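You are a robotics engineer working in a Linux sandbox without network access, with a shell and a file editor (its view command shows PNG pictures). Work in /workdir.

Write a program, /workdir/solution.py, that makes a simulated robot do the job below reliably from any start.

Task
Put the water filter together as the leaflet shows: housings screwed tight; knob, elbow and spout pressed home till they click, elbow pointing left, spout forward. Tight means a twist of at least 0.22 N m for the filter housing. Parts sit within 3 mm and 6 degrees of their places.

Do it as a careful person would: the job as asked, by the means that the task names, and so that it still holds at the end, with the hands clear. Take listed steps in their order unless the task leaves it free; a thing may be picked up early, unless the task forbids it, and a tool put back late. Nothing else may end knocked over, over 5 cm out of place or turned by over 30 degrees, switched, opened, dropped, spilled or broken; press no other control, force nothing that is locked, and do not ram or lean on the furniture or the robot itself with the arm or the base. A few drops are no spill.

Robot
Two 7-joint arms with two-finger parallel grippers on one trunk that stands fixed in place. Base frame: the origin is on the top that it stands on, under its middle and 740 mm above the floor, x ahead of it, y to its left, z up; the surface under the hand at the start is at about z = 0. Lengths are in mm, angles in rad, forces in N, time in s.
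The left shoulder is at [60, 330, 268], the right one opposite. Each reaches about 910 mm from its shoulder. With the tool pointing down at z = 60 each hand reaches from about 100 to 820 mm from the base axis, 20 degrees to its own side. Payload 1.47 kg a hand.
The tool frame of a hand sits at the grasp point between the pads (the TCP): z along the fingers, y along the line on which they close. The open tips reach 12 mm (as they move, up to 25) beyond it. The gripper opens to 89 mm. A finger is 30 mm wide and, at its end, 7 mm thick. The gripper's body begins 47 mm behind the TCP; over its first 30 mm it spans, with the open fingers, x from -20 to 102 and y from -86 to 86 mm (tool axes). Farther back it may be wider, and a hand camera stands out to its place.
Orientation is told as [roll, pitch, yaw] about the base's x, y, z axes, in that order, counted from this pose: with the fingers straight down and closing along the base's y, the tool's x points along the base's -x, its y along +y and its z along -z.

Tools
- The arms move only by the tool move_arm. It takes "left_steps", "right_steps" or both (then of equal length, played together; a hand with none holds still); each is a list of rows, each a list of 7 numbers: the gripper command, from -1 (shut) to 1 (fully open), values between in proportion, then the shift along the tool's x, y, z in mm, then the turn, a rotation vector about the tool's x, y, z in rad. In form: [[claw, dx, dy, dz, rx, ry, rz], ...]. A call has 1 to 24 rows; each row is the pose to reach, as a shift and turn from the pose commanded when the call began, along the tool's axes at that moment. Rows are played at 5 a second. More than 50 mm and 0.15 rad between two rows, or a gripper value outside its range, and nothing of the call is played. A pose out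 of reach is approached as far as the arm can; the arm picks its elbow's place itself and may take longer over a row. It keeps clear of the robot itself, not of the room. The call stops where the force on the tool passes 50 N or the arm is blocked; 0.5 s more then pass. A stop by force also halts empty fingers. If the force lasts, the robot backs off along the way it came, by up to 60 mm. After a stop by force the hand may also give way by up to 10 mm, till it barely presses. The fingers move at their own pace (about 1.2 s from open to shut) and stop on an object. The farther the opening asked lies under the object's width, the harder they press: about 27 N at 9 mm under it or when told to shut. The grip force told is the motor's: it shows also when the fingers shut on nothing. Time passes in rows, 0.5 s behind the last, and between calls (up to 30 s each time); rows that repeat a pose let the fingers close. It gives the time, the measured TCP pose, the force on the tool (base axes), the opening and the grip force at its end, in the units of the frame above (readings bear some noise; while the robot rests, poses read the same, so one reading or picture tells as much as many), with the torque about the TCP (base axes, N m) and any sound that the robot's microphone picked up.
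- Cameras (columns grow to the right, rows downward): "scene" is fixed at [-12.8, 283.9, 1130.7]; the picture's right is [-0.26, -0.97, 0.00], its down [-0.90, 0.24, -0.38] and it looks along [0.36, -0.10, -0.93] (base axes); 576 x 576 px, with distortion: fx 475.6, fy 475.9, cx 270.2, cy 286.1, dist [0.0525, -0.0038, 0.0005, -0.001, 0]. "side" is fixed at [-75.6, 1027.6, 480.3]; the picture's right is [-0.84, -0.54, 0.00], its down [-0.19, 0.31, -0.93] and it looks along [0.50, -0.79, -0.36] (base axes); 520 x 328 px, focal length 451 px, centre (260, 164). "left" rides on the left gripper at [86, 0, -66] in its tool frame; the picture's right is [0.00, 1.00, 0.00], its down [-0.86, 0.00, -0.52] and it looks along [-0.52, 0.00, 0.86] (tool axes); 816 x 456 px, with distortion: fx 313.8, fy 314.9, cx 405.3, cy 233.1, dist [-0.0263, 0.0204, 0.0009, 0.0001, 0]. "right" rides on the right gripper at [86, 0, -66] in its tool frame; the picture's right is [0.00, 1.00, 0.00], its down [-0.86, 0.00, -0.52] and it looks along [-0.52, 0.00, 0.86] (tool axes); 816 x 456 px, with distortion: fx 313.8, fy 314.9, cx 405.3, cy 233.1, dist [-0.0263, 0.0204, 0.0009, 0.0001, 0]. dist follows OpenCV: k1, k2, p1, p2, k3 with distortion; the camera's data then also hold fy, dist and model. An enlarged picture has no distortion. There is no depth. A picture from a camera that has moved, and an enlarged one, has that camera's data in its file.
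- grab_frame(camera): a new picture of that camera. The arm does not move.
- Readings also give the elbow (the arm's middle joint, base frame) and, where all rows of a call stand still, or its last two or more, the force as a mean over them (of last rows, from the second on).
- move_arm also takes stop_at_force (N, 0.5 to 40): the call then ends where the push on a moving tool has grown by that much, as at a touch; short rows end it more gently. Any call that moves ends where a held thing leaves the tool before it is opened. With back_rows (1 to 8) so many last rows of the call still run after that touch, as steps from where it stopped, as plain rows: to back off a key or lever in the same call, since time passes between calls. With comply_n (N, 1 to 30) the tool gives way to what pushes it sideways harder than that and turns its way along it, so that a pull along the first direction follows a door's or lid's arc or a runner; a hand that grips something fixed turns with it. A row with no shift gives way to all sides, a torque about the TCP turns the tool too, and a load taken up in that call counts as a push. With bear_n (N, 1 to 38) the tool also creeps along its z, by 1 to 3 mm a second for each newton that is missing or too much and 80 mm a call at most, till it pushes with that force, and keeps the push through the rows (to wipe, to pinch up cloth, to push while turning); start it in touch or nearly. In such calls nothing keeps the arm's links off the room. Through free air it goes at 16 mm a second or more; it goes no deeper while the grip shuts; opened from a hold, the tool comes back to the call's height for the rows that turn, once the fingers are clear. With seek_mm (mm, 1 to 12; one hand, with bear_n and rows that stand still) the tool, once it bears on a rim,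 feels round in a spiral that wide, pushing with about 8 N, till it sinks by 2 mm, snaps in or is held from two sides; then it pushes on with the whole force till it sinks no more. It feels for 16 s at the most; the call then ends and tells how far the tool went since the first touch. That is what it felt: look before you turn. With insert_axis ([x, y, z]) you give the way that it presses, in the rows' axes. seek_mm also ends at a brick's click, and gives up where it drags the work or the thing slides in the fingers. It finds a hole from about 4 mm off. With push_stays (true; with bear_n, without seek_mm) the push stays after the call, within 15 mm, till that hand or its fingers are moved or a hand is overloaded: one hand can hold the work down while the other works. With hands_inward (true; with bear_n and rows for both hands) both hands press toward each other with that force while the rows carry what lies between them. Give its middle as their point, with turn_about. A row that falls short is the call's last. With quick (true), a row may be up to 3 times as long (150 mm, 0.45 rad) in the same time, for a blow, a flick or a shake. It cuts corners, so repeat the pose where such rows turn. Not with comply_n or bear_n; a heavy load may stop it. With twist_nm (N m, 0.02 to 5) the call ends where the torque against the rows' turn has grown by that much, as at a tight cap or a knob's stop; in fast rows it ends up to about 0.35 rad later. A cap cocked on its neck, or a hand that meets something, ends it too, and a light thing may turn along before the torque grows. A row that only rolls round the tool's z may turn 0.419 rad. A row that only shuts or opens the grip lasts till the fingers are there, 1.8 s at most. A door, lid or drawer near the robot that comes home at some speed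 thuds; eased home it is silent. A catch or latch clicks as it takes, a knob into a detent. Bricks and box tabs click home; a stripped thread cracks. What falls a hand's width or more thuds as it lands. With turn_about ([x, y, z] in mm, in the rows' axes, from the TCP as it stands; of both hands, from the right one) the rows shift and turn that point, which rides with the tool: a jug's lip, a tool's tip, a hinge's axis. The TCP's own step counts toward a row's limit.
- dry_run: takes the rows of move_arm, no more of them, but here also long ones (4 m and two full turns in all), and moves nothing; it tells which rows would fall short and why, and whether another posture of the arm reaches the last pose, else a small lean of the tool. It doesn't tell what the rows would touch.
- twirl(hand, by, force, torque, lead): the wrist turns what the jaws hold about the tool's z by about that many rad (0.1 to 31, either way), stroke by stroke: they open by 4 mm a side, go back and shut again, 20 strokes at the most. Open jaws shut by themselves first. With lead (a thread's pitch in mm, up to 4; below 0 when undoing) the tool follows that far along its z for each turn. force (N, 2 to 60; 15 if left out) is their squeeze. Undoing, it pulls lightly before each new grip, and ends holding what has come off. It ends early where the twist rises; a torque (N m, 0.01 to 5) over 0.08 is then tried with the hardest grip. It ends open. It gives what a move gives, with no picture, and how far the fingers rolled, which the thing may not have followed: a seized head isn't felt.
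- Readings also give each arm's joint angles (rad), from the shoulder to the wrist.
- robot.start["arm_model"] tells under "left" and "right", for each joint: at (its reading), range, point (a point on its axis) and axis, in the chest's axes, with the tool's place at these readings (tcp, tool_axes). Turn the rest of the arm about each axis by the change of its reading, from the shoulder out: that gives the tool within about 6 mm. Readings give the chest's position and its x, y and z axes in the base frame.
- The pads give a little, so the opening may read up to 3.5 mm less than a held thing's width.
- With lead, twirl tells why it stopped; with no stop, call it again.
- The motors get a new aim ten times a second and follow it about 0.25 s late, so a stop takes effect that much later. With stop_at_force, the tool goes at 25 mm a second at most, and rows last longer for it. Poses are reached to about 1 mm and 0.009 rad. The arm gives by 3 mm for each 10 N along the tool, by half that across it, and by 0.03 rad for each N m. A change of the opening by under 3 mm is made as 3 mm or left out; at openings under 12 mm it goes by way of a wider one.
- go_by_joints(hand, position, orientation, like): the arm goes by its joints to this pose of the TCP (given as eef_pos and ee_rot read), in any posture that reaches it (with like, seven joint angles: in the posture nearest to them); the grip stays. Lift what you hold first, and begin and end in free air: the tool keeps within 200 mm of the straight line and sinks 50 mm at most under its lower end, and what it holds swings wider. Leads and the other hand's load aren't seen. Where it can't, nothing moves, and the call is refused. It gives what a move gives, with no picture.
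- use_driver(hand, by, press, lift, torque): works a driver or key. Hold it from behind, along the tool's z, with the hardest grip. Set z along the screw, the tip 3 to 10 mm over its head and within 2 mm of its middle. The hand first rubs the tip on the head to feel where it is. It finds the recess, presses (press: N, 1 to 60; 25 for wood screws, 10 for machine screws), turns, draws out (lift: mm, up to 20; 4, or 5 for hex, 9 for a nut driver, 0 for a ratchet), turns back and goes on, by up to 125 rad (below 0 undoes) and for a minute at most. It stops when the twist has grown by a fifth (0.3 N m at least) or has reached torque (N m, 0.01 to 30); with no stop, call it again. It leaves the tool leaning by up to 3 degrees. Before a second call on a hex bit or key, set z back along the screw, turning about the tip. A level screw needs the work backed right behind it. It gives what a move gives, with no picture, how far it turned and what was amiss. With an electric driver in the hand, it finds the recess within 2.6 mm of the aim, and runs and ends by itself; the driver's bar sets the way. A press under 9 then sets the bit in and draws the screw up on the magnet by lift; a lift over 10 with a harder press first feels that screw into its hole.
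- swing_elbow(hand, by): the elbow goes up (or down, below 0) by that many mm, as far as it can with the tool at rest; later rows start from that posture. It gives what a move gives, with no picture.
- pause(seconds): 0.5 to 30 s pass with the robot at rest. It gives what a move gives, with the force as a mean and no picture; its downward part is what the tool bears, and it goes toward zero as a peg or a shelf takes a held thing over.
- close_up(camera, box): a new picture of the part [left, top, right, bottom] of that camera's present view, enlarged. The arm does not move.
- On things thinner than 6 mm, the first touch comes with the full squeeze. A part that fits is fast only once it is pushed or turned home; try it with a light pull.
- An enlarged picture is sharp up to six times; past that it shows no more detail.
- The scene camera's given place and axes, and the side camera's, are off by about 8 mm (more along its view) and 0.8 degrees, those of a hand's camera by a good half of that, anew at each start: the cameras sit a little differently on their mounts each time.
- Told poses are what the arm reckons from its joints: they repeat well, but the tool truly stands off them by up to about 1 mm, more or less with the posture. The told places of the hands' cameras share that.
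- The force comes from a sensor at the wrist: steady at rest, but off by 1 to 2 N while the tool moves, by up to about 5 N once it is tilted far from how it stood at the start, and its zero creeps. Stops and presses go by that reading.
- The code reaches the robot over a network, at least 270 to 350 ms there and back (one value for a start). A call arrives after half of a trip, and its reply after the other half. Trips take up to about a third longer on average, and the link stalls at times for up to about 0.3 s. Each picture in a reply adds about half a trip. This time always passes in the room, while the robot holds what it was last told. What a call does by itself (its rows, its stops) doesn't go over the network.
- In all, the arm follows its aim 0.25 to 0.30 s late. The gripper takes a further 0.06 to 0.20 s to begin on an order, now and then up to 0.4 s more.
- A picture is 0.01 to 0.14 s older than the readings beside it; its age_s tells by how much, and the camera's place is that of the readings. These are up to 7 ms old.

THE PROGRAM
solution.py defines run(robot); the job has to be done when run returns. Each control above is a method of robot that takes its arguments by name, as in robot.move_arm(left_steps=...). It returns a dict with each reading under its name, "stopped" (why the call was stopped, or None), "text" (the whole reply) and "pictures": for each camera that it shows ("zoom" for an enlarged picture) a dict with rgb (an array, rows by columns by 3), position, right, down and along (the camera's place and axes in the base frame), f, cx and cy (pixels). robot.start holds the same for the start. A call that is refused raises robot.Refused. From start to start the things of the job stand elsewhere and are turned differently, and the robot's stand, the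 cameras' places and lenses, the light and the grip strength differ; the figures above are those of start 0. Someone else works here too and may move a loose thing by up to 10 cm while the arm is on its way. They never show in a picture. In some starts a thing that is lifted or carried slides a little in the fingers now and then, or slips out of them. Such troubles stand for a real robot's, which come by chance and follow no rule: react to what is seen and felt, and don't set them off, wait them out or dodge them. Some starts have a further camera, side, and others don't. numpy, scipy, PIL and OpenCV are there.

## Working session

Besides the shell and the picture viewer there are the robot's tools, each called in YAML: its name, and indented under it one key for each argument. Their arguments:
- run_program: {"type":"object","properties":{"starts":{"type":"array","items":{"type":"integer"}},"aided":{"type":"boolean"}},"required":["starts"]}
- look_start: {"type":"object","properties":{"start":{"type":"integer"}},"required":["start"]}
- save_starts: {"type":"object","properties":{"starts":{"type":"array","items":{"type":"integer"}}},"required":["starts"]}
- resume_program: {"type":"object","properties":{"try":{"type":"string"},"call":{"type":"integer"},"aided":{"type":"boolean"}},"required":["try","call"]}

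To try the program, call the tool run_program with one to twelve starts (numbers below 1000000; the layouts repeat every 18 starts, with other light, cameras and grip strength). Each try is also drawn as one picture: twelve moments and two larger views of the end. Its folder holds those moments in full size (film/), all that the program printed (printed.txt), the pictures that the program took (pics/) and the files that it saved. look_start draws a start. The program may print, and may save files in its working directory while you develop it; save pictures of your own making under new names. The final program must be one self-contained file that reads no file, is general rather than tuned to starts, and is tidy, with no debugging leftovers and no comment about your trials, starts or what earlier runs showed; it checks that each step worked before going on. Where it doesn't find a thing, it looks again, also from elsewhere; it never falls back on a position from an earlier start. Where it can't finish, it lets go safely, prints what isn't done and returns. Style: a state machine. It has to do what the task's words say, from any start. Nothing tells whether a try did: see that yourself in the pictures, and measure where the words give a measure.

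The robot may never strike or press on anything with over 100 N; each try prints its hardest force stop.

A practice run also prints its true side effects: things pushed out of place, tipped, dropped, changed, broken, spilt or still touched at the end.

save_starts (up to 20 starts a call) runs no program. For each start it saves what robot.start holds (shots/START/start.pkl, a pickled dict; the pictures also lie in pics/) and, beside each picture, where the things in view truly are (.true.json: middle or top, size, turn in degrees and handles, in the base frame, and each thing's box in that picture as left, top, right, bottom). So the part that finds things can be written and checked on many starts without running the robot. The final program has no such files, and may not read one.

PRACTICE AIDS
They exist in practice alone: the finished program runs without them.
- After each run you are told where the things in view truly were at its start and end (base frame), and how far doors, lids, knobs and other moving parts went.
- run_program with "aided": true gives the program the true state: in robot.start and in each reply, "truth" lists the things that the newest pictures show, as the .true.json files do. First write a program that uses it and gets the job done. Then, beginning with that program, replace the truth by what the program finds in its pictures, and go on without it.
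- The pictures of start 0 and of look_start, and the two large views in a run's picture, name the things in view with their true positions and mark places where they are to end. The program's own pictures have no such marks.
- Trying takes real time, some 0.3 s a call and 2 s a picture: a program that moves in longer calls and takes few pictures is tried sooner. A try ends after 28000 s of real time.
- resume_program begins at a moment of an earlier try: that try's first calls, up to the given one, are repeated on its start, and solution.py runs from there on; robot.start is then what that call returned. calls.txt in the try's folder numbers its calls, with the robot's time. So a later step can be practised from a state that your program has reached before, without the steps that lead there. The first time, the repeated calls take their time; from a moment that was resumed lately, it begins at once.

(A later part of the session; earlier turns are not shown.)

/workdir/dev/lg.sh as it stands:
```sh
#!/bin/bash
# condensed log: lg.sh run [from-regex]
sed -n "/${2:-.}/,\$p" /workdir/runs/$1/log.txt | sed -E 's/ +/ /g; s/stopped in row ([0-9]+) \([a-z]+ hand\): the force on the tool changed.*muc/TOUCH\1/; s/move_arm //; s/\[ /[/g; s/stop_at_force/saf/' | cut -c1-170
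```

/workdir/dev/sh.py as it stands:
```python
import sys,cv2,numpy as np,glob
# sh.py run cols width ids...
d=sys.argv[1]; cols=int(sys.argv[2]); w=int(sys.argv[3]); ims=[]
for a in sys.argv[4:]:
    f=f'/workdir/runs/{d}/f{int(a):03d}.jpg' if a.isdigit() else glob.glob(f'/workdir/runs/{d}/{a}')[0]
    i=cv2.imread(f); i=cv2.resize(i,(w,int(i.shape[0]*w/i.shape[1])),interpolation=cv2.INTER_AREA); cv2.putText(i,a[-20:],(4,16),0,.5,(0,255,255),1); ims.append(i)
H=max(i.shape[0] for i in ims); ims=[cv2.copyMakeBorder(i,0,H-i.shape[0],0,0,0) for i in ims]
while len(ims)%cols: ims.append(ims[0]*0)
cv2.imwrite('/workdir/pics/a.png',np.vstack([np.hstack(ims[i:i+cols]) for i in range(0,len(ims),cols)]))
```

```bash
cd /workdir/dev; cat dbg.py | head -150; cat p3_view.py | sed -n 1,290p
```

```text
# ===== DEBUG =====
import pickle,time,sys,traceback,warnings; warnings.filterwarnings('ignore','Gimbal')
np.set_printoptions(precision=1,suppress=True,linewidth=200)
DBG=dict(n=0,job=None,t0=time.process_time(),truth={},w0=time.time())
T_MAX=2300; W_MAX=80*60
class Watchdog(BaseException): pass
_print=print; _log=open('log.txt','w')
def print(*a,**k):
    k.pop('flush',None); _print(*a,file=_log,flush=True,**k)
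    if a and isinstance(a[0],str) and not a[0].startswith((' ','[')) and not EXP: _print('%s#%d'%(DBG['job'].steps[0].kind.name[:4] if DBG['job'] and DBG['job'].steps else '',DBG['job'].robot.k if DBG['job'] else 0),*[str(x)[:90] for x in a])
import io,base64,zlib,os
os.makedirs('ck',exist_ok=True)
def _names():
    N={k:v for k,v in globals().items() if isinstance(v,Kind)}
    N.update({'c'+k:v for k,v in CARTRIDGES.items()}); N.update({'step%d'%i:v for i,v in enumerate(STEPS)})
    return N
class _P(pickle.Pickler):
    def persistent_id(s,o):
        if isinstance(o,Spy): return 'robot'
        if isinstance(o,Kind) or any(o is g for g in STEPS):
            for k,v in _names().items():
                if v is o: return k
            return 'asm:'+','.join(str(i) for i,q in enumerate(STEPS) if q not in DBG['job'].steps)
        if isinstance(o,View): return 'none'
        if isinstance(o,np.ndarray) and o.ndim==3 and o.dtype==np.uint8: return 'img%d,%d'%o.shape[:2]
class _U(pickle.Unpickler):
    def find_class(s,m,n): return globals()[n] if n in globals() and isinstance(globals()[n],type) and not m.startswith(('numpy','builtins')) else super().find_class(m,n)
    def persistent_load(s,k):
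        if k=='robot': return s.robot
        if k=='none': return None
        if k.startswith('img'): return np.zeros((*map(int,k[3:].split(',')),3),np.uint8)
        if k.startswith('asm'):
            if not hasattr(s,'asm'): s.asm=functools.reduce(with_part,[STEPS[int(i)] for i in k[4:].split(',') if i] if ':' in k else STEPS[:int(k[3:])],BASE)
            return s.asm
        return _names()[k]
import types
_m=types.ModuleType('solmod'); sys.modules['solmod']=_m
for _k,_v in list(globals().items()):
    if isinstance(_v,type) and _v.__module__==__name__: _v.__module__='solmod'; setattr(_m,_k,_v)
def _save(job,st):
    try:
        b=io.BytesIO(); _P(b).dump((job,st.name)); open('ck/%d_%s.pkl'%(job.robot.k,st.name),'wb').write(zlib.compress(b.getvalue()))
    except Exception as e: print('     ck failed',e)
def _load(data,robot):
    u=_U(io.BytesIO(zlib.decompress(data))); u.robot=robot; return u.load()
def _overlay(v,items):
    im=np.ascontiguousarray(v.rgb[:,:,::-1]).copy()
    for shape,pose in items:
        for e in edges_of(shape,pose,[v],np.eye(3)):
            off,con=e.nearest(1.)
            for p,o,c,s in zip(e.pixels,off,con,e.scale):
                cv2.circle(im,tuple(int(x) for x in p*16),16,(0,255,0) if c>.5 and abs(o)<max(1.1,.5*s) else (0,0,255),-1,cv2.LINE_AA,4)
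    return im
def _ps(p): return '%s %s'%(p[:3,3],np.degrees(Rotation.from_matrix(p[:3,:3]).as_euler('xyz')))
def _vd(v): return dict(jpg=cv2.imencode('.jpg',v.rgb,[cv2.IMWRITE_JPEG_QUALITY,97,cv2.IMWRITE_JPEG_SAMPLING_FACTOR,cv2.IMWRITE_JPEG_SAMPLING_FACTOR_444])[1],pose=v.pose,f=v.focal[0],fy=v.focal[1],cx=v.centre[0],cy=v.centre[1],dist=v.lens,covers=[dict(c.__dict__) for c in v.covers])
_fit=fit
def fit(shape,start,spread,views,*a,**k):
    r=_fit(shape,start,spread,views,*a,**k)
    who=sys._getframe(1).f_code.co_name
    if who=='fit_middle': who=sys._getframe(2).f_code.co_name
    if k.get('grain',.3)<.35 and not DBG.get('quiet'):
        DBG['n']+=1; n=DBG['n']; d=inverse(start)@r.pose
        print('     fit %d %s m%.2f n%d moved %s %s -> %s'%(n,who,r.merit,r.count,r.pose[:3,3]-start[:3,3],np.degrees(start[:3,:3]@rotvec(d)),_ps(r.pose)))
        if who!='fit_mount':
            pickle.dump(dict(views=[_vd(v) for v in views],start=start,spread=spread,pose=r.pose,tool=DBG['job'].arm.pose,opening=DBG['job'].arm.opening),open('ck/f%03d.pk'%n,'wb'))
            cv2.imwrite('f%03d.jpg'%n,_overlay(views[-1],[(shape,r.pose)]),[cv2.IMWRITE_JPEG_QUALITY,85])
    return r
_survey=Room.survey
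def _s(self,views,parts,step):
    DBG['s']=DBG.get('s',0)+1
    pickle.dump([_vd(v) for v in views],open('survey%d.pkl'%DBG['s'],'wb'))
    import fcntl; lk=open('/tmp/survey_lock%d'%(os.getpid()%3),'w'); fcntl.flock(lk,fcntl.LOCK_EX)
    before=list(self.things); _survey(self,views,parts,step); lk.close()
    print('     survey',DBG['s'],len(views),'views')
    for t in self.things:
        if t in before: continue
        q=_near(t); print('     found %s %s %s %s'%(t.kind.name,_ps(t.pose),t.is_sure,q.replace('true','T')))
Room.survey=_s
_fc=Room.find_closely
def _f(self,part,views,step):
    DBG['n']+=1; n=DBG['n']; pickle.dump(dict(views=[_vd(v) for v in views],start=part.pose,kind=part.kind.name),open('ck/f%03d.pk'%n,'wb'))
    r=_fc(self,part,views,step); t=self.things[-1] if r else part
    print('     closely',n,part.kind.name,r,_ps(part.pose),'->',_ps(t.pose),_near(t))
    cv2.imwrite('f%03d.jpg'%n,np.hstack([_overlay(v.behind(self.covers(without=[t])),[(t.kind.shape,t.pose)])[:456] for v in views]))
    return r
Room.find_closely=_f
def _near(t):
    c=[(np.linalg.norm(t.middle-q['centre']),q) for q in DBG['truth'].values() if q['name'].endswith(t.kind.name)]
    if not c: return ''
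    q=min(c,key=lambda x:x[0])[1]
    return 'true %s y%s t%s d%s'%(np.array(q['centre']),q.get('yaw'),q.get('tilt'),t.middle-q['centre'])
_fa=Job.find_again
def _f2(self,thing,*a,**k):
    try: _fa(self,thing,*a,**k)
    finally:
        if thing.kind in PARTS and DBG['truth']: print('       ',_near(thing))
Job.find_again=_f2
class Spy:
    def __init__(s,r): s.r=r; s.start=r.start; s.Refused=r.Refused; s.note(r.start); s.k=0
    def note(s,rep):
        for q in rep.get('truth') or []:
            if 'centre' in q:
                for key in [k for k in DBG['truth'] if k[0]==q['name'] and (np.linalg.norm(np.subtract(k[1],q['centre']))<12 or not re.search('seal|housing',k[0]))]: del DBG['truth'][key]
                DBG['truth'][q['name'],tuple(q['centre'])]=q
    def __getattr__(s,name):
        f=getattr(s.r,name)
        def g(**k):
            s.k+=1
            try: rep=f(**k)
            except s.Refused as e:
                s.k-=1; print('     REFUSED',name,np.round(k.get('position',0)),str(e)[:160]); raise
            s.note(rep)
            heard=re.findall(r'heard: (.*)',rep['text'])
            J=DBG['job']; h=J.arm.name if J else 'left'
            man={a:b for a,b in k.items() if a in('stop_at_force','bear_n','twist_nm','seek_mm')}
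            if name=='move_arm' and (man or sys._getframe(4).f_code.co_name=='on_grip' and sys._getframe(3).f_code.co_name=='set_opening' or sys._getframe(3).f_code.co_name=='tighten' or rep['stopped']) or heard or rep.get('stopped'):
                print('     #%d %s %s at %s op %.1f F%s T%s %s %s'%(s.k,name,man,np.array(rep[h+'_eef_pos']),rep[h+'_opening'],np.array(rep[h+'_wrist_force']),np.round(rep[h+'_torque'],2).tolist(),(rep['stopped'] or '')[:70],heard or ''),end='')
                if J and J.held is not None and J.host is not None and J.place is not None and J.part.kind in HOLDERS:
                    T=frame(rep[h+'_eef_pos'],Rotation.from_euler('xyz',rep[h+'_ee_rot']).as_matrix())@DOWN
                    print(' tip',apply(inverse(J.host.pose@J.place)@T@J.held,-14*Z),end='')
                print()
            return rep
        return g
for _s_ in State:
    def _w(st):
        name='on_'+st.name.lower()
        if not hasattr(Job,name): return
        f=getattr(Job,name)
        def g(self):
            DBG['job']=self
            print('[%d t%.0f cpu%.0f] %s %s %s'%(self.robot.k,self.arm.readings['t'],time.process_time()-DBG['t0'],st.name,self.arm.name,self.steps[0].kind.name if self.steps else ''),flush=True)
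            if self.arm.readings['t']>DBG.get('t_end',T_MAX) or time.time()-DBG['w0']>W_MAX: raise Watchdog()
            _save(self,st); r=f(self)
            if st is State.CARRY: print('     to',self.host.kind.name,_ps(self.host.pose@self.place))
            if r is State.APPROACH: print('     chose',self.arm.name,self.part.kind.name,_ps(self.part.pose),'grip cost',self.grip.cost,'rise',self.grip.way_out(self.part.kind).round())
            return r
        setattr(Job,name,g)
    _w(_s_)
CK=None; EXP=None
def run(robot):
    try: _run(robot)
    except Watchdog: print('WATCHDOG')
    import resource; print('     rss',resource.getrusage(0).ru_maxrss//1000)
def _run(robot):
    spy=Spy(robot)
    if CK is None: return Job(spy).run()
    spy.k=CK[0]; job,st=_load(base64.b64decode(CK[1]),spy); DBG['job']=job
    job.arm.readings.update({k:v for k,v in robot.start.items() if k!='pictures'})
    for a in job.arms: a.aim=a.pose

# --------------------------------------------------------------------------------------
# Pictures, and fitting a shape's pose to them
# --------------------------------------------------------------------------------------

# Colour: (how much of it a pixel has, the step in that measure that makes a clear edge)
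COLOURS = {
    "blue": (lambda r, g, b: (b - r) / (r + g + b), 0.10),
    "red": (lambda r, g, b: (r - g) / (r + g + b), 0.12),
    "yellow": (lambda r, g, b: (np.minimum(r, g) - b) / (r + g + b), 0.09),
    "green": (lambda r, g, b: (g - np.maximum(r, b)) / (r + g + b), 0.06),
    "dark": (lambda r, g, b: -np.log(r + g + b), 0.25),
    "plain": (lambda r, g, b: -(np.abs(g - r) + np.abs(g - b)) / (r + g + b), 0.05),
    "any": (lambda r, g, b: np.log(np.dstack([r, g, b])), 0.10),
}


class View:
    """One picture with its camera's pose and the solids that cover parts of it."""

    STEPS = 400     # in a clear edge

    def __init__(self, picture, pose, covers=()):
        self.rgb = picture["rgb"]
        self.place(pose)
        self.focal = np.array([picture["f"], picture.get("fy", picture["f"])])
        self.centre = np.array([picture["cx"], picture["cy"]])
        self.lens = np.array(picture.get("dist", np.zeros(5)), float)
        self.size = np.array(self.rgb.shape[1::-1])
        self.covers = list(covers)
        self._channels = {}

    def place(self, pose):
        self.pose, self.eye = pose, pose[:3, 3]

    def behind(self, solids):
        """The same view, with what these solids hide left out."""
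        view = copy.copy(self)
        view.covers = [*self.covers, Solids(solids)]
        return view

    def channel(self, colour):
        """How much of the colour each pixel has, in small whole steps."""
        if colour not in self._channels:
            measure, clear_edge = COLOURS[colour]
            smooth = cv2.GaussianBlur(self.rgb.astype(np.float32), (0, 0), 0.9) + 10
            self._channels[colour] = (measure(*cv2.split(smooth)) * (self.STEPS / clear_edge)).astype(np.int16)
        return self._channels[colour]

    def project(self, points):
        local = (points - self.eye) @ self.pose[:3, :3]
        depth = np.maximum(local[..., 2], 1e-3)
        x, y = np.clip(local[..., 0] / depth, -3, 3), np.clip(local[..., 1] / depth, -3, 3)
        k1, k2, p1, p2, _ = self.lens
        r2 = x * x + y * y
        gain = 1 + r2 * (k1 + r2 * k2)
        bent = np.stack([x * gain + 2 * p1 * x * y + p2 * (r2 + 2 * x * x),
                         y * gain + 2 * p2 * x * y + p1 * (r2 + 2 * y * y)], -1)
        return bent * self.focal + self.centre

    def shows(self, points, border=3):
        pixels = self.project(points)
        shown = np.all((pixels > border) & (pixels < self.size - 1 - border), -1)
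        shown &= (points - self.eye) @ self.pose[:3, 2] > 20
        for cover in self.covers:
            shown[shown] = ~cover.hides(self.eye, points[shown])
        return shown

    def sample(self, colour, pixels):
        """How much of the colour there is at the pixels, in units of a clear edge."""
        pixels = pixels.astype(np.float32)
        return cv2.remap(self.channel(colour), pixels[..., 0], pixels[..., 1], cv2.INTER_LINEAR,
                         borderMode=cv2.BORDER_REPLICATE) / np.float32(self.STEPS)

    def contrast(self, colour, inside, outside):
        step = self.sample(colour, inside) - self.sample(colour, outside)
        return np.abs(step).max(-1) if colour == "any" else step


class Edges:
    """The edge points of one colour that a view should show of a shape at a pose."""

    def __init__(self, view, colour, points, tangent, outward, pivot, axes):
        self.view, self.colour = view, colour
        self.pixels = view.project(points)
        along = unit(view.project(points + 0.1 * tangent) - self.pixels)
        normal = np.c_[along[:, 1], -along[:, 0]]
        across = unit(np.cross(tangent, view.eye - points))
        across *= np.sign(np.sum(across * outward, 1, keepdims=True))
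        scale = np.sum(normal * (view.project(points + 0.1 * across) - self.pixels), 1) / 0.1
        self.along, self.normal = along, normal * np.sign(scale)[:, None]
        self.scale = np.abs(scale) + 1e-6
        moves = [np.broadcast_to(axis, points.shape) for axis in axes.T]
        moves += [np.cross(axis, points - pivot) for axis in axes.T]
        self.flow = np.stack([view.project(points + 1e-3 * move) - self.pixels
                              for move in moves], -1) / 1e-3

    def votes(self, steps, slack):
        """For each trial step of the pose, how many points lie on their edge within slack mm."""
        pixels = self.pixels + np.einsum("pij,sj->spi", self.flow, steps)
        gap = self.normal * np.maximum(slack * self.scale, 1.3)[:, None]
        return np.clip(self.view.contrast(self.colour, pixels - gap, pixels + gap), 0, 1).sum(1)

    def nearest(self, reach):
        """Each point's way in pixels to the best edge within reach mm, and that edge's contrast."""
        span = np.maximum(reach * self.scale, 2.0)[:, None]
        grid = np.linspace(-1, 1, 25)
        pixels = self.pixels[:, None] + self.normal[:, None] * (span * grid)[..., None]
        gap = (self.normal * np.maximum(span / 10, 1.2))[:, None]
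        contrast = sum(self.view.contrast(self.colour, pixels + aside - gap, pixels + aside + gap)
                       for aside in self.along[:, None] * np.array([-1.5, 0, 1.5])[:, None, None, None]) / 3
        before, here, after = contrast[:, :-2], contrast[:, 1:-1], contrast[:, 2:]
        merit = np.sqrt(np.clip(here, 0, 4)) * (1 - 0.6 * grid[1:-1] ** 2)
        merit[(here < before) | (here < after)] = 0
        rows, best = np.arange(len(here)), merit.argmax(1)
        before, here, after = before[rows, best], here[rows, best], after[rows, best]
        between = np.clip((after - before) / (2 * (2 * here - before - after) + 1e-9), -0.5, 0.5)
        offset = (grid[best + 1] + between * (grid[1] - grid[0])) * span[:, 0]
        return offset, np.where(merit[rows, best] > 0, here, 0)


def edges_of(shape, pose, views, axes):
    found = []
    for view in views:
        eye, by_colour = apply(inverse(pose), view.eye), {}
        for colour, feature in shape:
            by_colour.setdefault(colour, []).append(feature(eye))
        for colour, pieces in by_colour.items():
            points, tangent, outward = (np.concatenate(column) @ pose[:3, :3].T
                                        for column in zip(*pieces))
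            points += pose[:3, 3]
            shown = view.shows(points) & (np.abs(np.sum(tangent * unit(view.eye - points), 1)) < 0.975)
            if shown.any():
                found.append(Edges(view, colour, points[shown], tangent[shown], outward[shown],
                                   pose[:3, 3], axes))
    return found


@dataclass
class Fit:
    pose: np.ndarray
    support: float = 0.0        # the share of the expected edge points that were found
    count: int = 0              # how many were found
    expected: int = 0

    @property
    def merit(self):
        """The support, discounted where little of the shape was in view."""
        return self.support * self.count / (self.count + 15)


def likeness(shape, pose, views, slack):
    """A quick measure, from 0 to 1, of how well the views show a shape within slack mm of a pose."""
    edges = edges_of(shape, pose, views, np.eye(3))
    return sum(e.votes(np.zeros((1, 6)), slack)[0] for e in edges) / (15 + sum(len(e.pixels) for e in edges))


TRIAL_STEPS = np.r_[np.zeros((1, 6)), 2 * qmc.Sobol(6, seed=1).random(1024) - 1]


def fit(shape, start, spread, views, axes=np.eye(3), grain=0.3, is_thin=False):
    """Fit a pose that may lie off start by spread (three shifts, three turns, along axes).

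    grain is how closely, in mm, the views can be expected to agree with the shape. The search goes from coarse
    to fine, unless the shape is made of thin lines.
    """
    spread, total = np.maximum(spread, 1e-5), np.zeros(6)

    def pose():
        axes_now = Rotation.from_rotvec(axes @ total[3:]).as_matrix() @ start[:3, :3]
        return frame(start[:3, 3] + axes @ total[:3], axes_now)

    span = spread.astype(float)
    for _ in range(4):
        edges = edges_of(shape, pose(), views, axes)
        if not edges:
            return Fit(start)
        sweep = np.concatenate([np.abs(np.einsum("pi,pij->pj", e.normal, e.flow)) / e.scale[:, None]
                                for e in edges]).mean(0) * span
        slack = grain if is_thin else max(0.25 * np.linalg.norm(sweep), grain)
        steps = TRIAL_STEPS * span
        votes = sum(e.votes(steps, slack) for e in edges)
        total += steps[np.argmax(votes * (1 - 0.03 * np.sum(((total + steps) / spread) ** 2, 1)))]
        span *= 0.45
        if slack <= 1.5 * grain:
            break

    for reach in np.maximum(np.array([2.5, 1.6, 1.0, 0.0, 0.0]) * slack, 3 * grain):
        edges = edges_of(shape, pose(), views, axes)
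        if not edges:
            return Fit(start)
        offset, contrast = (np.concatenate(column) for column in zip(*(e.nearest(reach) for e in edges)))
        slope = np.concatenate([np.einsum("pi,pij->pj", e.normal, e.flow) for e in edges])
        noise = np.maximum(np.concatenate([e.scale for e in edges]) * reach / 3, 0.7)
        step = np.zeros(6)
        for _ in range(4):
            miss = (offset - slope @ step) / noise
            weight = np.clip(2 * contrast - 0.5, 0, 1) / (noise * (1 + miss ** 2)) ** 2
            stiffness = slope.T @ (weight[:, None] * slope) / 4 + np.diag(4 / spread ** 2)
            step = np.linalg.solve(stiffness, slope.T @ (weight * offset) / 4 - 4 * total / spread ** 2)
        total += step
    found = (np.abs(miss) < 1.5) & (contrast > 0.5)
    return Fit(pose(), found.mean(), int(found.sum()), len(found))


def standing_out(shape, found, views, grain):
    """How much more of a fitted shape the views show than of its like a little beside it.

    That is next to nothing where a speckled surface or a long edge only mimics the shape.
    """
    def support(pose):
        hits = []
        for edges in edges_of(shape, pose, views, np.eye(3)):
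            offset, contrast = edges.nearest(3 * grain)
            hits += [*(np.abs(offset) < 1.5 * np.maximum(edges.scale * grain, 0.7)) & (contrast > 0.5)]
        return sum(hits) / (len(hits) + 1)

    return found.support - max(support(frame(9 * turn(Z, angle)[:3, 0]) @ found.pose) for angle in all_round(12))


class Plan:
    """The table as seen from above, pieced together from several views."""

    CELL = 3.0

    def __init__(self, views, low, high):
        self.views, self.layers, self.sights = views, {}, {}
        ticks = [np.arange(start, end, 3 * self.CELL) for start, end in zip(low, high)]
        self.coarse = np.stack(np.meshgrid(*ticks, indexing="ij"), -1)
        self.grid = self.refined(self.coarse)

    @staticmethod
    def refined(values):
        return cv2.resize(values.astype(np.float32), None, fx=3, fy=3)

    def sight(self, view, height):
        """The coarse cells' pixels in a view, and the weight that the view has for them."""
        if (view, height) not in self.sights:
            points = np.dstack([self.coarse, np.full(self.coarse.shape[:2], height)])
            weight = view.shows(points.reshape(-1, 3)).reshape(points.shape[:2]) * unit(view.eye - points)[..., 2] ** 4
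            self.sights[view, height] = view.project(points), weight
        return self.sights[view, height]

    def layer(self, colour, height):
        """How much of the colour there is at this height, in units of a clear edge; nan where unseen."""
        if (colour, height) not in self.layers:
            total = weights = 0
            for view in self.views:
                pixels, weight = map(self.refined, self.sight(view, height))
                total += np.atleast_3d(view.sample(colour, pixels))[..., 0] * weight
                weights += weight
            self.layers[colour, height] = total / np.where(weights > 0.01, weights, np.nan)
        return self.layers[colour, height]

    def extent(self, colour):
        """The corners of the box round the wide stretches that have this colour."""
        amount = self.layer(colour, 0)
        mask = cv2.medianBlur((amount > 0.6 * np.nanpercentile(amount, 90)).astype(np.uint8), 5)
        rows, columns = (np.flatnonzero(mask.sum(axis) * self.CELL > 100) for axis in (1, 0))
        return self.grid[rows[0], columns[0]], self.grid[rows[-1], columns[-1]]

    def matches(self, shape, rest, yaws):
        """Poses, each the rest turned by a yaw and shifted, where the shape's outline shows; the best first."""
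        outline = []
        for colour, feature in shape:
            outline += [((colour, 10 * round(point[2] / 10)), point[:2], unit(way[:2]))
                        for point, tangent, way in zip(*placed(rest, feature)(5000 * Z + 1))
                        if np.hypot(*way[:2]) > 0.5 and abs(tangent[2]) < 0.9]
        outline = outline[::1 + len(outline) // 110]
        margin = int(max(np.hypot(*point) for _, point, _ in outline) / self.CELL) + 3
        layers = {key: np.pad(self.layer(*key), margin, mode="edge") for key in {key for key, _, _ in outline}}
        rows, columns = self.grid.shape[:2]
        best, best_yaw = np.zeros((2, rows, columns), np.float32)
        for yaw in yaws:
            score = np.zeros_like(best)
            for key, point, (x, y) in outline:
                cross = (point + 3.5 * np.array([(-x, -y), (x, y), (-y, x), (y, -x)])) @ turn(Z, yaw)[:2, :2].T
                inside, outside, before, after = (layers[key][i:i + rows, j:j + columns]
                                                  for i, j in margin + np.rint(cross / self.CELL).astype(int))
                step = np.abs(inside - outside) if key[0] == "any" else inside - outside
                score += np.minimum(np.fmax(step - np.abs(before - after), 0), 1)
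            best_yaw[score > best] = yaw
            best = np.maximum(best, score)
        peaks = np.argwhere((best == cv2.dilate(best, np.ones((9, 9)))) & (best > 0))
        for i, j in peaks[np.argsort(-best[tuple(peaks.T)])]:
            yield frame((*self.grid[i, j], 0)) @ turn(Z, best_yaw[i, j]) @ rest
```

```bash
cd /workdir/dev; ls ../runs/036_start412 | grep -v "^f[0-9]"; cat ../runs/036_start412/printed.txt | tail -20; python3 sh.py 036_start412 3 600 142 143 146 147 148 149
```

```text
calls.txt
ck
film
film.png
log.txt
pics
printed.txt
solution.py
survey1.pkl
survey10.pkl
survey11.pkl
survey2.pkl
survey3.pkl
survey4.pkl
survey5.pkl
survey6.pkl
survey7.pkl
survey8.pkl
survey9.pkl
knob#100 carry: the knob is not in the fingers
seal#183 carry: the seal is not in the fingers
seal#252 carry: the seal is not in the fingers
seal#316 carry: the seal is not in the fingers
carb#419 carry: the carbon cartridge is not in the fingers
hous#534 carry: the housing is not in the fingers
hous#823 carry: the housing is not in the fingers
elbo#958 carry: the elbow is not in the fingers
elbo#1095 SKIP elbow
spou#1111 carry: the spout is not in the fingers
```

View /workdir/pics/a.png

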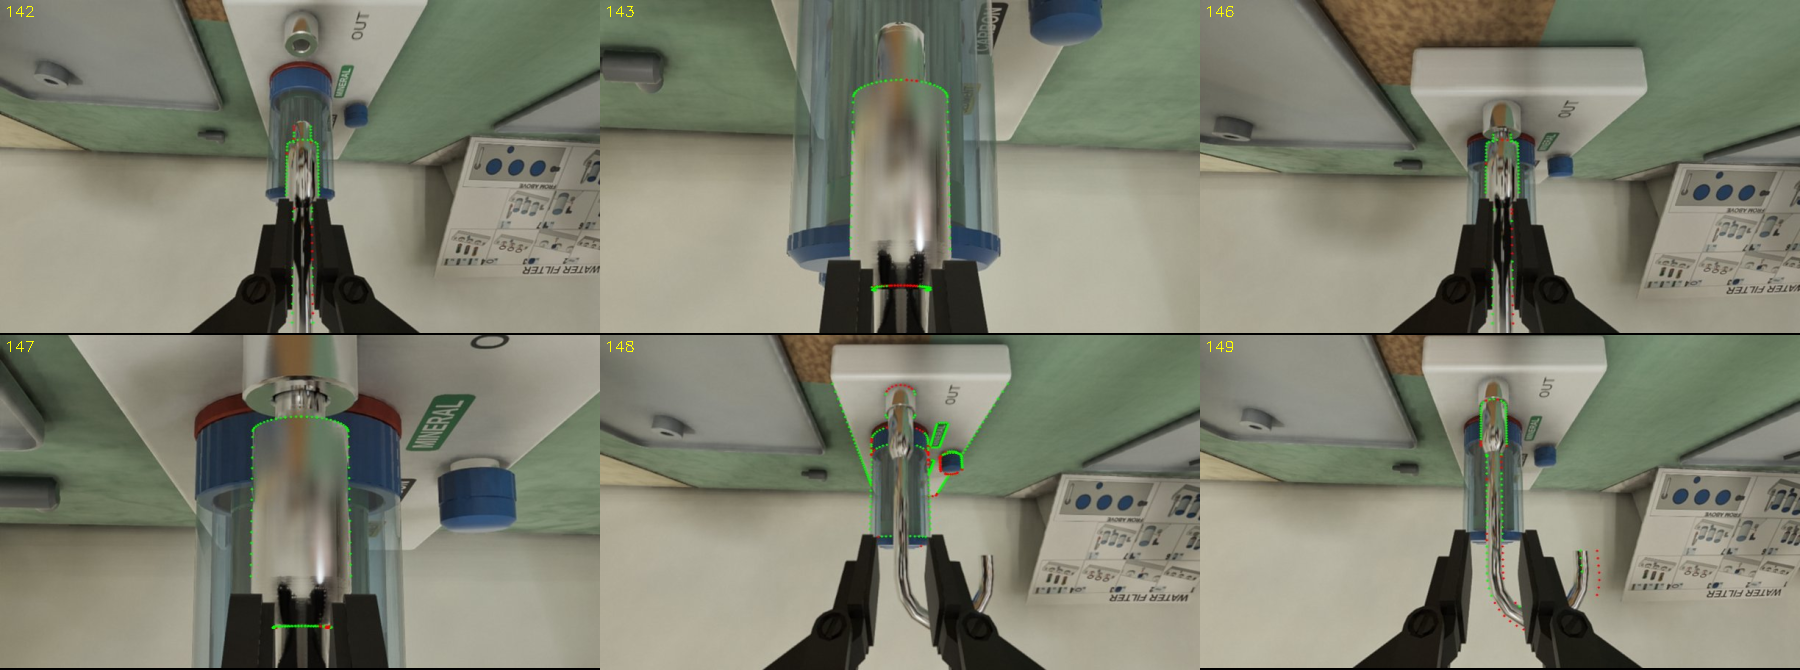

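```bash
cd /workdir/dev; sed -n 571,690p ../runs/036_start412/log.txt | sed -E 's/ +/ /g; s/stopped in row ([0-9]+) \([a-z]+ hand\): the force on the tool changed.*mu/TOUCH\1/; s/move_arm //; s/\[ /[/g; s/stop_at_force/saf/' | cut -c1-170
```

```text
 DROPPING elbow at [425.5 -234.5 87.1] f 0.30
carry: the elbow is not in the fingers
[958 t1813 cpu222] RECOVER right elbow
[961 t1817 cpu222] SURVEY right elbow
 survey 10 3 views
 found base [474.8 -42.5 -0.5] [0.2 0. -173.3] True T [476. -43. 31.] y-173.0 t0 d[-1.2 0.7 39.2]
 found spout [439.9 -320.3 18.6] [-0. 1.8 -90. ] True T [440. -351. 88.] y0.0 t2 d[-0.1 0.3 -2.5]
 found elbow [400.7 -207.3 13.5] [-90. -0.1 121.4] False T [391. -202. 13.] y-49.0 t90 d[-1.7 -2.1 0.6]
[971 t1832 cpu226] MAKE_ROOM right elbow
[971 t1832 cpu226] INSPECT right elbow
 closely 115 elbow True [400.7 -207.3 13.5] [-90. -0.1 121.4] -> [402.7 -202. 12.6] [-89.9 0.4 130.5] true [391. -202. 13.] y-49.0 t90 d[-0.1 1.5 -0.5]
[980 t1852 cpu228] CHOOSE right elbow
 chose right elbow [402.7 -202. 12.6] [-89.9 0.4 130.5] grip cost 15.700000000000001 rise 26.0
[980 t1852 cpu230] APPROACH right elbow
 fit 116 find_again m0.72 n61 moved [-0.1 -0.1 -0.7] [-0. -0.1 0.3] -> [390.8 -200.6 11.9] [-89.9 0.5 130.9]
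 true [391. -202. 13.] y-49.0 t90 d[-0.2 1.4 -0.5]
 fit 117 find_again m0.60 n53 moved [0.2 0. -0.7] [-0.1 -0.1 0.3] -> [391. -200.6 11.8] [-89.9 0.7 131.2]
 true [391. -202. 13.] y-49.0 t90 d[-0. 1.4 -0.5]
[987 t1866 cpu230] GRIP right elbow
 #989 {'saf': 6} at [381.9 -208.3 32.2] op 49.5 F[-0.2 -0.2 0.1] T[0.03, -0.04, 0.03] 
 #990 {} at [381.9 -208.3 32.3] op 34.8 F[-0.1 -0.4 0.1] T[0.05, -0.03, 0.03] 
[992 t1874 cpu230] CARRY right elbow
 to floor [590. -206. 9.] [-90. 0. 0.]
[993 t1879 cpu232] ALIGN right elbow
 fit 118 fit_held m0.80 n65 moved [-0.3 1.1 -0.9] [-0.1 0.3 -0. ] -> [598.5 -185. 63.1] [-90.1 0.2 -0.3]
 #996 {'saf': 6} at [598.3 -187.1 40.9] op 34.8 F[-0.6 -0.2 -0.1] T[0.02, -0.09, 0.04] tip [-0.4 -11.7 -14.1]
 fit 119 fit_held m0.80 n65 moved [-0. 0.5 -0.3] [0.2 0.4 -0.1] -> [598.1 -185.5 20.5] [-89.9 0.6 0.2]
 #999 {'saf': 6} at [599.2 -187.6 33.6] op 34.8 F[-0.4 -0.3 0. ] T[0.04, -0.04, 0.05] tip [0.6 -4. -14. ]
[999 t1886 cpu232] SET_DOWN right elbow
 #1000 {'saf': 4} at [599.3 -187.2 28.3] op 34.8 F[-0.5 -0.5 0.8] T[0.06, -0.04, 0.04] TOUCH7c tip [0.7 1.3 -13.6]
[1000 t1888 cpu232] RELEASE right elbow
[1003 t1893 cpu232] INSPECT right elbow
[1003 t1893 cpu232] CHOOSE right elbow
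 chose right elbow [590. -206. 9.] [-90. 0. 0.] grip cost 15.700000000000001 rise 26.0
[1003 t1893 cpu233] APPROACH right elbow
 fit 120 find_again m0.57 n50 moved [0.5 -2. -0.4] [-0. 0.1 0.5] -> [599.3 -200. 8.6] [-90. 0.1 0.5]
 true [600. -199. 9.] y-179.0 t90 d[-0.7 -1. -0.4]
 fit 121 find_again m0.57 n50 moved [0. 0.7 -0.1] [0. 0.2 0. ] -> [599.3 -199.4 8.4] [-90. 0.3 0.5]
 true [600. -199. 9.] y-179.0 t90 d[-0.7 -0.4 -0.6]
[1010 t1902 cpu234] GRIP right elbow
 #1012 {'saf': 6} at [599.4 -187.3 27.6] op 48.9 F[-0.3 -0.4 0.1] T[0.05, -0.04, 0.03] 
 #1013 {} at [599.4 -187.2 27.6] op 34.8 F[-0.2 -0.4 0.2] T[0.05, -0.03, 0.03] 
[1015 t1909 cpu234] CARRY right elbow
 to floor [590. -206. 9.] [-90. 0. 0.]
[1016 t1912 cpu235] ALIGN right elbow
 fit 122 fit_held m0.58 n50 moved [-0.3 1.3 0.1] [0.1 0.1 -0.2] -> [598.2 -184.8 64. ] [-90.1 -0. -0.3]
 #1019 {'saf': 6} at [599.1 -186.8 40.9] op 34.8 F[-0.1 -0.4 0.1] T[0.06, -0.03, 0.04] tip [0.4 -12.6 -13.5]
 fit 123 fit_held m0.71 n59 moved [0.1 0.6 -1.6] [-0.4 0.4 -0.6] -> [598.5 -185.7 19.8] [-90.2 0.3 -0.5]
 #1022 {'saf': 6} at [598.4 -187.7 33.4] op 34.8 F[-0.4 -0.2 0. ] T[0.03, -0.05, 0.04] tip [-0.3 -3.8 -13.8]
[1022 t1919 cpu235] SET_DOWN right elbow
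 #1023 {'saf': 4} at [598.8 -187.5 27.7] op 34.8 F[-0.1 -0.3 0.6] T[0.03, -0.01, 0.04] TOUCH7c tip [0.1 1.9 -13.6]
[1023 t1921 cpu235] RELEASE right elbow
[1026 t1926 cpu235] INSPECT right elbow
[1026 t1926 cpu235] CHOOSE right elbow
 chose right elbow [590. -206. 9.] [-90. 0. 0.] grip cost 15.700000000000001 rise 26.0
[1026 t1926 cpu237] APPROACH right elbow
 fit 124 find_again m0.61 n53 moved [0.2 -1.2 -0.3] [-0. 0.1 0.8] -> [598.9 -199.2 8.7] [-90. 0.1 0.8]
 true [599. -199. 9.] y-179.0 t90 d[-0.1 -0.2 -0.3]
 fit 125 find_again m0.58 n52 moved [0.1 -0.2 -0.5] [-0. 0.3 -0. ] -> [599. -199.5 8.2] [-90.1 0.3 0.8]
 true [599. -199. 9.] y-179.0 t90 d[-0. -0.5 -0.8]
[1033 t1934 cpu237] GRIP right elbow
 #1035 {'saf': 6} at [598.9 -188.3 26.8] op 48.9 F[-0.3 -0.4 0.3] T[0.05, -0.04, 0.04] 
 #1036 {} at [599. -188.3 27.1] op 34.8 F[-0.3 -0.5 0.1] T[0.06, -0.04, 0.02] 
[1038 t1943 cpu237] CARRY right elbow
 to floor [590. -206. 9.] [-90. 0. 0.]
[1039 t1945 cpu238] ALIGN right elbow
 fit 126 fit_held m0.58 n50 moved [-0.4 1.5 -0.2] [0.2 0.2 -0.1] -> [598. -184.4 63.4] [-89.7 0.3 -0.1]
 #1042 {'saf': 6} at [599.3 -187.7 40.5] op 34.8 F[0. -0.4 -0.1] T[0.06, -0.02, 0.04] tip [0.5 -12. -14.3]
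 fit 127 fit_held m0.68 n57 moved [0.1 1. -0.7] [-0.3 0.4 -0.5] -> [599. -184.9 20.2] [-90.4 0.1 -0.5]
 #1045 {'saf': 6} at [598.5 -188.5 33.4] op 34.8 F[0. -0.4 0. ] T[0.06, -0.01, 0.05] tip [-0.2 -4.2 -13.9]
[1045 t1952 cpu238] SET_DOWN right elbow
 #1046 {'saf': 4} at [599.3 -188.9 27.1] op 34.8 F[-0.2 -0.5 0.7] T[0.08, -0.04, 0.04] TOUCH7c tip [0.6 2. -14.4]
[1046 t1955 cpu238] RELEASE right elbow
[1049 t1959 cpu238] INSPECT right elbow
[1049 t1959 cpu238] CHOOSE right elbow
 chose right elbow [590. -206. 9.] [-90. 0. 0.] grip cost 15.700000000000001 rise 26.0
[1049 t1959 cpu240] APPROACH right elbow
 fit 128 find_again m0.65 n57 moved [0.7 -1.4 -0.5] [-0.1 0.1 0.5] -> [599.4 -199.4 8.5] [-90.1 0.1 0.5]
 true [600. -200. 9.] y-179.0 t90 d[-0.6 0.6 -0.5]
 fit 129 find_again m0.59 n52 moved [-0.1 -0.6 -0.4] [-0. 0.2 0. ] -> [599.4 -200.1 8.1] [-90.1 0.3 0.5]
 true [600. -200. 9.] y-179.0 t90 d[-0.6 -0.1 -0.9]
[1056 t1968 cpu240] GRIP right elbow
 #1058 {'saf': 6} at [599.2 -187.9 27. ] op 48.9 F[0. -0.4 -0.4] T[0.06, -0.01, 0.03] 
 #1059 {} at [599.6 -187.8 27.2] op 34.8 F[-0.4 -0.4 0. ] T[0.05, -0.05, 0.03] 
[1061 t1976 cpu240] CARRY right elbow
 to floor [590. -206. 9.] [-90. 0. 0.]
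[1062 t1978 cpu241] ALIGN right elbow
 fit 130 fit_held m0.67 n56 moved [-0.3 1.3 -0.5] [-0. 0.3 -0.5] -> [598.6 -184.6 62.9] [-90. 0.2 -0.4]
 #1065 {'saf': 6} at [598.1 -187.2 41.1] op 34.8 F[-0.4 -0.2 0.1] T[0.03, -0.06, 0.04] tip [-0.9 -12.2 -13.8]
 fit 131 fit_held m0.71 n59 moved [0.1 0.6 -0.4] [-0.2 0.3 -0.3] -> [598. -185.3 21. ] [-90.1 0.5 -0.7]
 #1068 {'saf': 6} at [598.6 -188.2 33. ] op 34.8 F[-0.3 -0.2 0.1] T[0.02, -0.05, 0.03] tip [0.3 -3.8 -14.3]
[1068 t1986 cpu242] SET_DOWN right elbow
 #1069 {'saf': 4} at [599. -188. 27.1] op 34.8 F[-0.4 -0.3 0.5] T[0.03, -0.04, 0.03] TOUCH7c tip [0.7 2.1 -14.1]
[1069 t1988 cpu242] RELEASE right elbow
[1072 t1992 cpu242] INSPECT right elbow
[1072 t1992 cpu242] CHOOSE right elbow
 chose right elbow [590. -206. 9.] [-90. 0. 0.] grip cost 15.700000000000001 rise 26.0
[1072 t1992 cpu243] APPROACH right elbow
 fit 132 find_again m0.54 n49 moved [0.7 -2.7 -0.6] [-0. 0. 1.3] -> [599.5 -200.7 8.4] [-90. 0. 1.3]
 true [600. -200. 9.] y-179.0 t90 d[-0.5 -0.7 -0.6]
 fit 133 find_again m0.57 n50 moved [-0. 0.4 -0.2] [-0. 0.2 -0.2] -> [599.4 -200.3 8.1] [-90. 0.3 1.1]
 true [600. -200. 9.] y-179.0 t90 d[-0.6 -0.3 -0.9]
[1079 t2001 cpu243] GRIP right elbow
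 #1081 {'saf': 6} at [599.1 -187.9 26.9] op 48.9 F[-0.2 -0.2 -0.1] T[0.02, -0.02, 0.04] 
 #1082 {} at [599.3 -187.8 27.3] op 34.8 F[-0.1 -0.2 0.2] T[0.03, -0.03, 0.04] 
[1084 t2008 cpu244] CARRY right elbow
 to floor [590. -206. 9.] [-90. 0. 0.]
[1085 t2011 cpu245] ALIGN right elbow
 fit 134 fit_held m0.65 n55 moved [-0.3 1.1 -0.7] [0.2 0.3 -0.6] -> [598.2 -185.2 63.3] [-89.9 0.5 -0.5]
 #1088 {'saf': 6} at [598.7 -186.9 40.7] op 34.8 F[-0.3 -0.5 -0.3] T[0.06, -0.04, 0.04] tip [0. -11.5 -13.8]
 fit 135 fit_held m0.70 n58 moved [0. 0.6 3.3] [0.4 0.2 0.3] -> [598.5 -185.2 24.2] [-89.4 0.2 0.3]
 #1091 {'saf': 6} at [598.7 -187.6 29.7] op 34.8 F[-0.1 -0.6 -0.4] T[0.1, 0.01, 0.03] tip [0.1 -3.8 -14. ]
[1091 t2019 cpu245] SET_DOWN right elbow
 #1092 {'saf': 4} at [598.7 -187.3 25. ] op 34.8 F[-0.5 -0.8 0.5] T[0.09, -0.02, 0.04] TOUCH6c tip [0.1 0.9 -13.7]
[1092 t2021 cpu245] RELEASE right elbow
SKIP elbow
[1095 t2025 cpu245] INSPECT right spout
[1095 t2025 cpu245] CHOOSE right spout
 chose right spout [439.9 -320.3 18.6] [-0. 1.8 -90. ] grip cost 0.0 rise 66.0
[1095 t2025 cpu246] APPROACH right spout
```

```bash
cd /workdir/dev; ./lg.sh 036_start404 'DROPPING elbow' | sed '/SKIP/q' | grep -v "^ true" | cut -c1-150
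```

```text
 DROPPING elbow at [507.1 -274.9 98.4] f 0.59
carry: the elbow is not in the fingers
[996 t1833 cpu162] RECOVER right elbow
[999 t1838 cpu162] SURVEY right elbow
 survey 11 3 views
 found base [495.6 -93.8 -0.3] [0. -0.1 159.1] True T [497. -95. 31.] y159.0 t0 d[-1.4 1.2 39.4]
 found spout [431.7 -462.2 19.2] [0. 1.8 -102.5] True T [424. -491. 88.] y-13.0 t2 d[1.1 -0.8 -1.9]
 found elbow [522.2 -342.2 8.2] [90.2 0.2 108.9] False T [529. -332. 12.] y-68.0 t104 d[-2. 0.6 -3.9]
[1009 t1855 cpu166] MAKE_ROOM right elbow
[1009 t1855 cpu166] INSPECT right elbow
 closely 128 elbow True [522.2 -342.2 8.2] [90.2 0.2 108.9] -> [522.8 -342.1 10.1] [91.1 2.6 110.8] true [529. -332. 12.] y-68.0 t104 d[-1.9 0.9 -2.5]
[1019 t1879 cpu168] CHOOSE right elbow
[1019 t1879 cpu172] NUDGE right elbow
 #1023 {'saf': 5} at [530.5 -336.3 55.2] op 0.0 F[-0.3 -1. 0.6] T[0.12, -0.08, -0.03] 
 #1024 {'saf': 3} at [530. -336.5 48.3] op 0.0 F[-0.2 -1.2 1. ] T[0.13, -0.08, -0.03] TOUCH7 
 #1026 {'saf': 10} at [600.2 -336.3 46.4] op 0.0 F[-0.2 -0.7 0.5] T[0.09, -0.06, -0.01] 
[1027 t1912 cpu175] INSPECT right elbow
 closely 129 elbow True [592.8 -341.7 10.1] [91.1 2.6 110.8] -> [526.4 -341.3 14.3] [93. 12.6 110.1] true [530. -332. 12.] y-67.0 t104 d[1. 1.3 -0. ]
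[1037 t1932 cpu178] CHOOSE right elbow
[1037 t1932 cpu182] NUDGE right elbow
 #1040 {'saf': 5} at [525. -336.5 58.4] op 0.0 F[-0.3 -0.3 0.9] T[0.04, -0.05, 0.02] 
 #1041 {'saf': 3} at [525.5 -336.5 47.9] op 0.0 F[-0.2 -0.4 1.2] T[0.02, -0.03, 0.02] TOUCH9 
 #1043 {'saf': 10} at [566.4 -354.2 45.6] op 0.0 F[-0.5 -0.7 0.7] T[0.09, -0.08, 0.02] 
[1044 t1961 cpu186] INSPECT right elbow
 closely 130 elbow True [567.6 -358.7 14.3] [93. 12.6 110.1] -> [530.9 -346.4 8.5] [91.6 -1.2 124.4] true [534. -336. 9.] y-56.0 t90 d[-1.4 1.3 -0.5]
[1054 t1980 cpu188] CHOOSE right elbow
[1054 t1980 cpu191] NUDGE right elbow
 #1057 {'saf': 5} at [536.9 -340. 53.8] op 0.0 F[-0.5 -0.8 1. ] T[0.09, -0.13, -0.02] 
 #1058 {'saf': 3} at [537.1 -340.2 42.4] op 0.0 F[-0.5 -0.6 1.8] T[0.07, -0.12, -0.02] stopped in row 10 (right hand): the force on the tool changed b
 #1060 {'saf': 10} at [582.1 -340. 40.3] op 0.0 F[-0.5 -1.1 0.7] T[0.14, -0.11, -0.05] 
[1061 t2007 cpu195] INSPECT right elbow
 closely 131 elbow True [575.8 -346.2 8.5] [91.6 -1.2 124.4] -> [539.2 -344.5 8.5] [90.5 0.5 128.9] true [540. -333. 9.] y-55.0 t90 d[-0. 0.3 -0.7]
[1071 t2028 cpu197] CHOOSE right elbow
[1071 t2028 cpu201] NUDGE right elbow
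 #1074 {'saf': 5} at [547.3 -338.6 55.5] op 0.0 F[-0.4 -0.5 0.4] T[0.07, -0.05, 0.04] 
 #1075 {'saf': 3} at [547.8 -338.5 45.4] op 0.0 F[-0.5 -0.4 1.1] T[0.06, -0.04, 0.04] stopped in row 10 (right hand): the force on the tool changed by
 #1077 {'saf': 10} at [552.4 -339.7 45.2] op 0.0 F[-1. -0.7 3.6] T[0.01, 0.03, 0.02] TOUCH4 
[1078 t2055 cpu205] INSPECT right elbow
 closely 132 elbow True [544.2 -345.6 8.5] [90.5 0.5 128.9] -> [539.8 -343.3 8.6] [91. -1.4 126.4] true [542. -332. 9.] y-55.0 t90 d[-0.9 0.5 -0.3]
[1088 t2073 cpu207] CHOOSE right elbow
 chose right elbow [539.8 -343.3 8.6] [91. -1.4 126.4] grip cost 15.700000000000001 rise 26.0
[1088 t2073 cpu209] APPROACH right elbow
 fit 133 find_again m0.66 n57 moved [-0.1 -0.1 -0.4] [-0.1 -0. -0. ] -> [540.9 -331.7 8.3] [91.1 -1.3 126.4]
 fit 134 find_again m0.64 n55 moved [-0.4 -0.2 -0.1] [-0.2 -0.2 -0.6] -> [540.5 -331.8 8.2] [91. -1. 125.8]
[1095 t2086 cpu209] GRIP right elbow
 #1097 {'saf': 6} at [551.6 -325.3 27.9] op 48.4 F[-0.2 -0.3 0.6] T[0.04, -0.05, 0.02] 
 #1098 {} at [551.5 -325.3 28.2] op 35.3 F[-0.2 -0.4 1. ] T[0.06, -0.04, 0.02] 
[1100 t2094 cpu209] CARRY right elbow
 to floor [552.5 -250. 9. ] [90. 0. 30.]
[1102 t2103 cpu210] ALIGN right elbow
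 fit 135 fit_held m0.64 n54 moved [-0.3 0.4 -1.3] [0. 0.4 0.9] -> [569.9 -262.5 62.9] [90.3 0.2 30.6]
 #1105 {'saf': 6} at [569.6 -263.8 41.2] op 34.7 F[-0.3 -0.6 0.9] T[0.09, -0.07, 0.03] tip [-1. 11.5 -13.8]
 fit 136 fit_held m0.68 n57 moved [0.2 -0.2 -0.1] [-0.1 0.2 0.2] -> [569.5 -263.6 20.7] [89.9 0.4 30.8]
 #1108 {'saf': 6} at [569.8 -263.5 33.7] op 34.7 F[-0.2 -0.5 0.9] T[0.08, -0.04, 0.02] tip [0.1 4. -13.9]
[1108 t2110 cpu210] SET_DOWN right elbow
 #1109 {'saf': 4} at [569.9 -263.5 27.3] op 34.7 F[-0.2 -0.6 1.3] T[0.11, 0.01, 0.02] TOUCH7 tip [0.2 -2.4 -13.8]
[1109 t2113 cpu210] RELEASE right elbow
SKIP elbow
```

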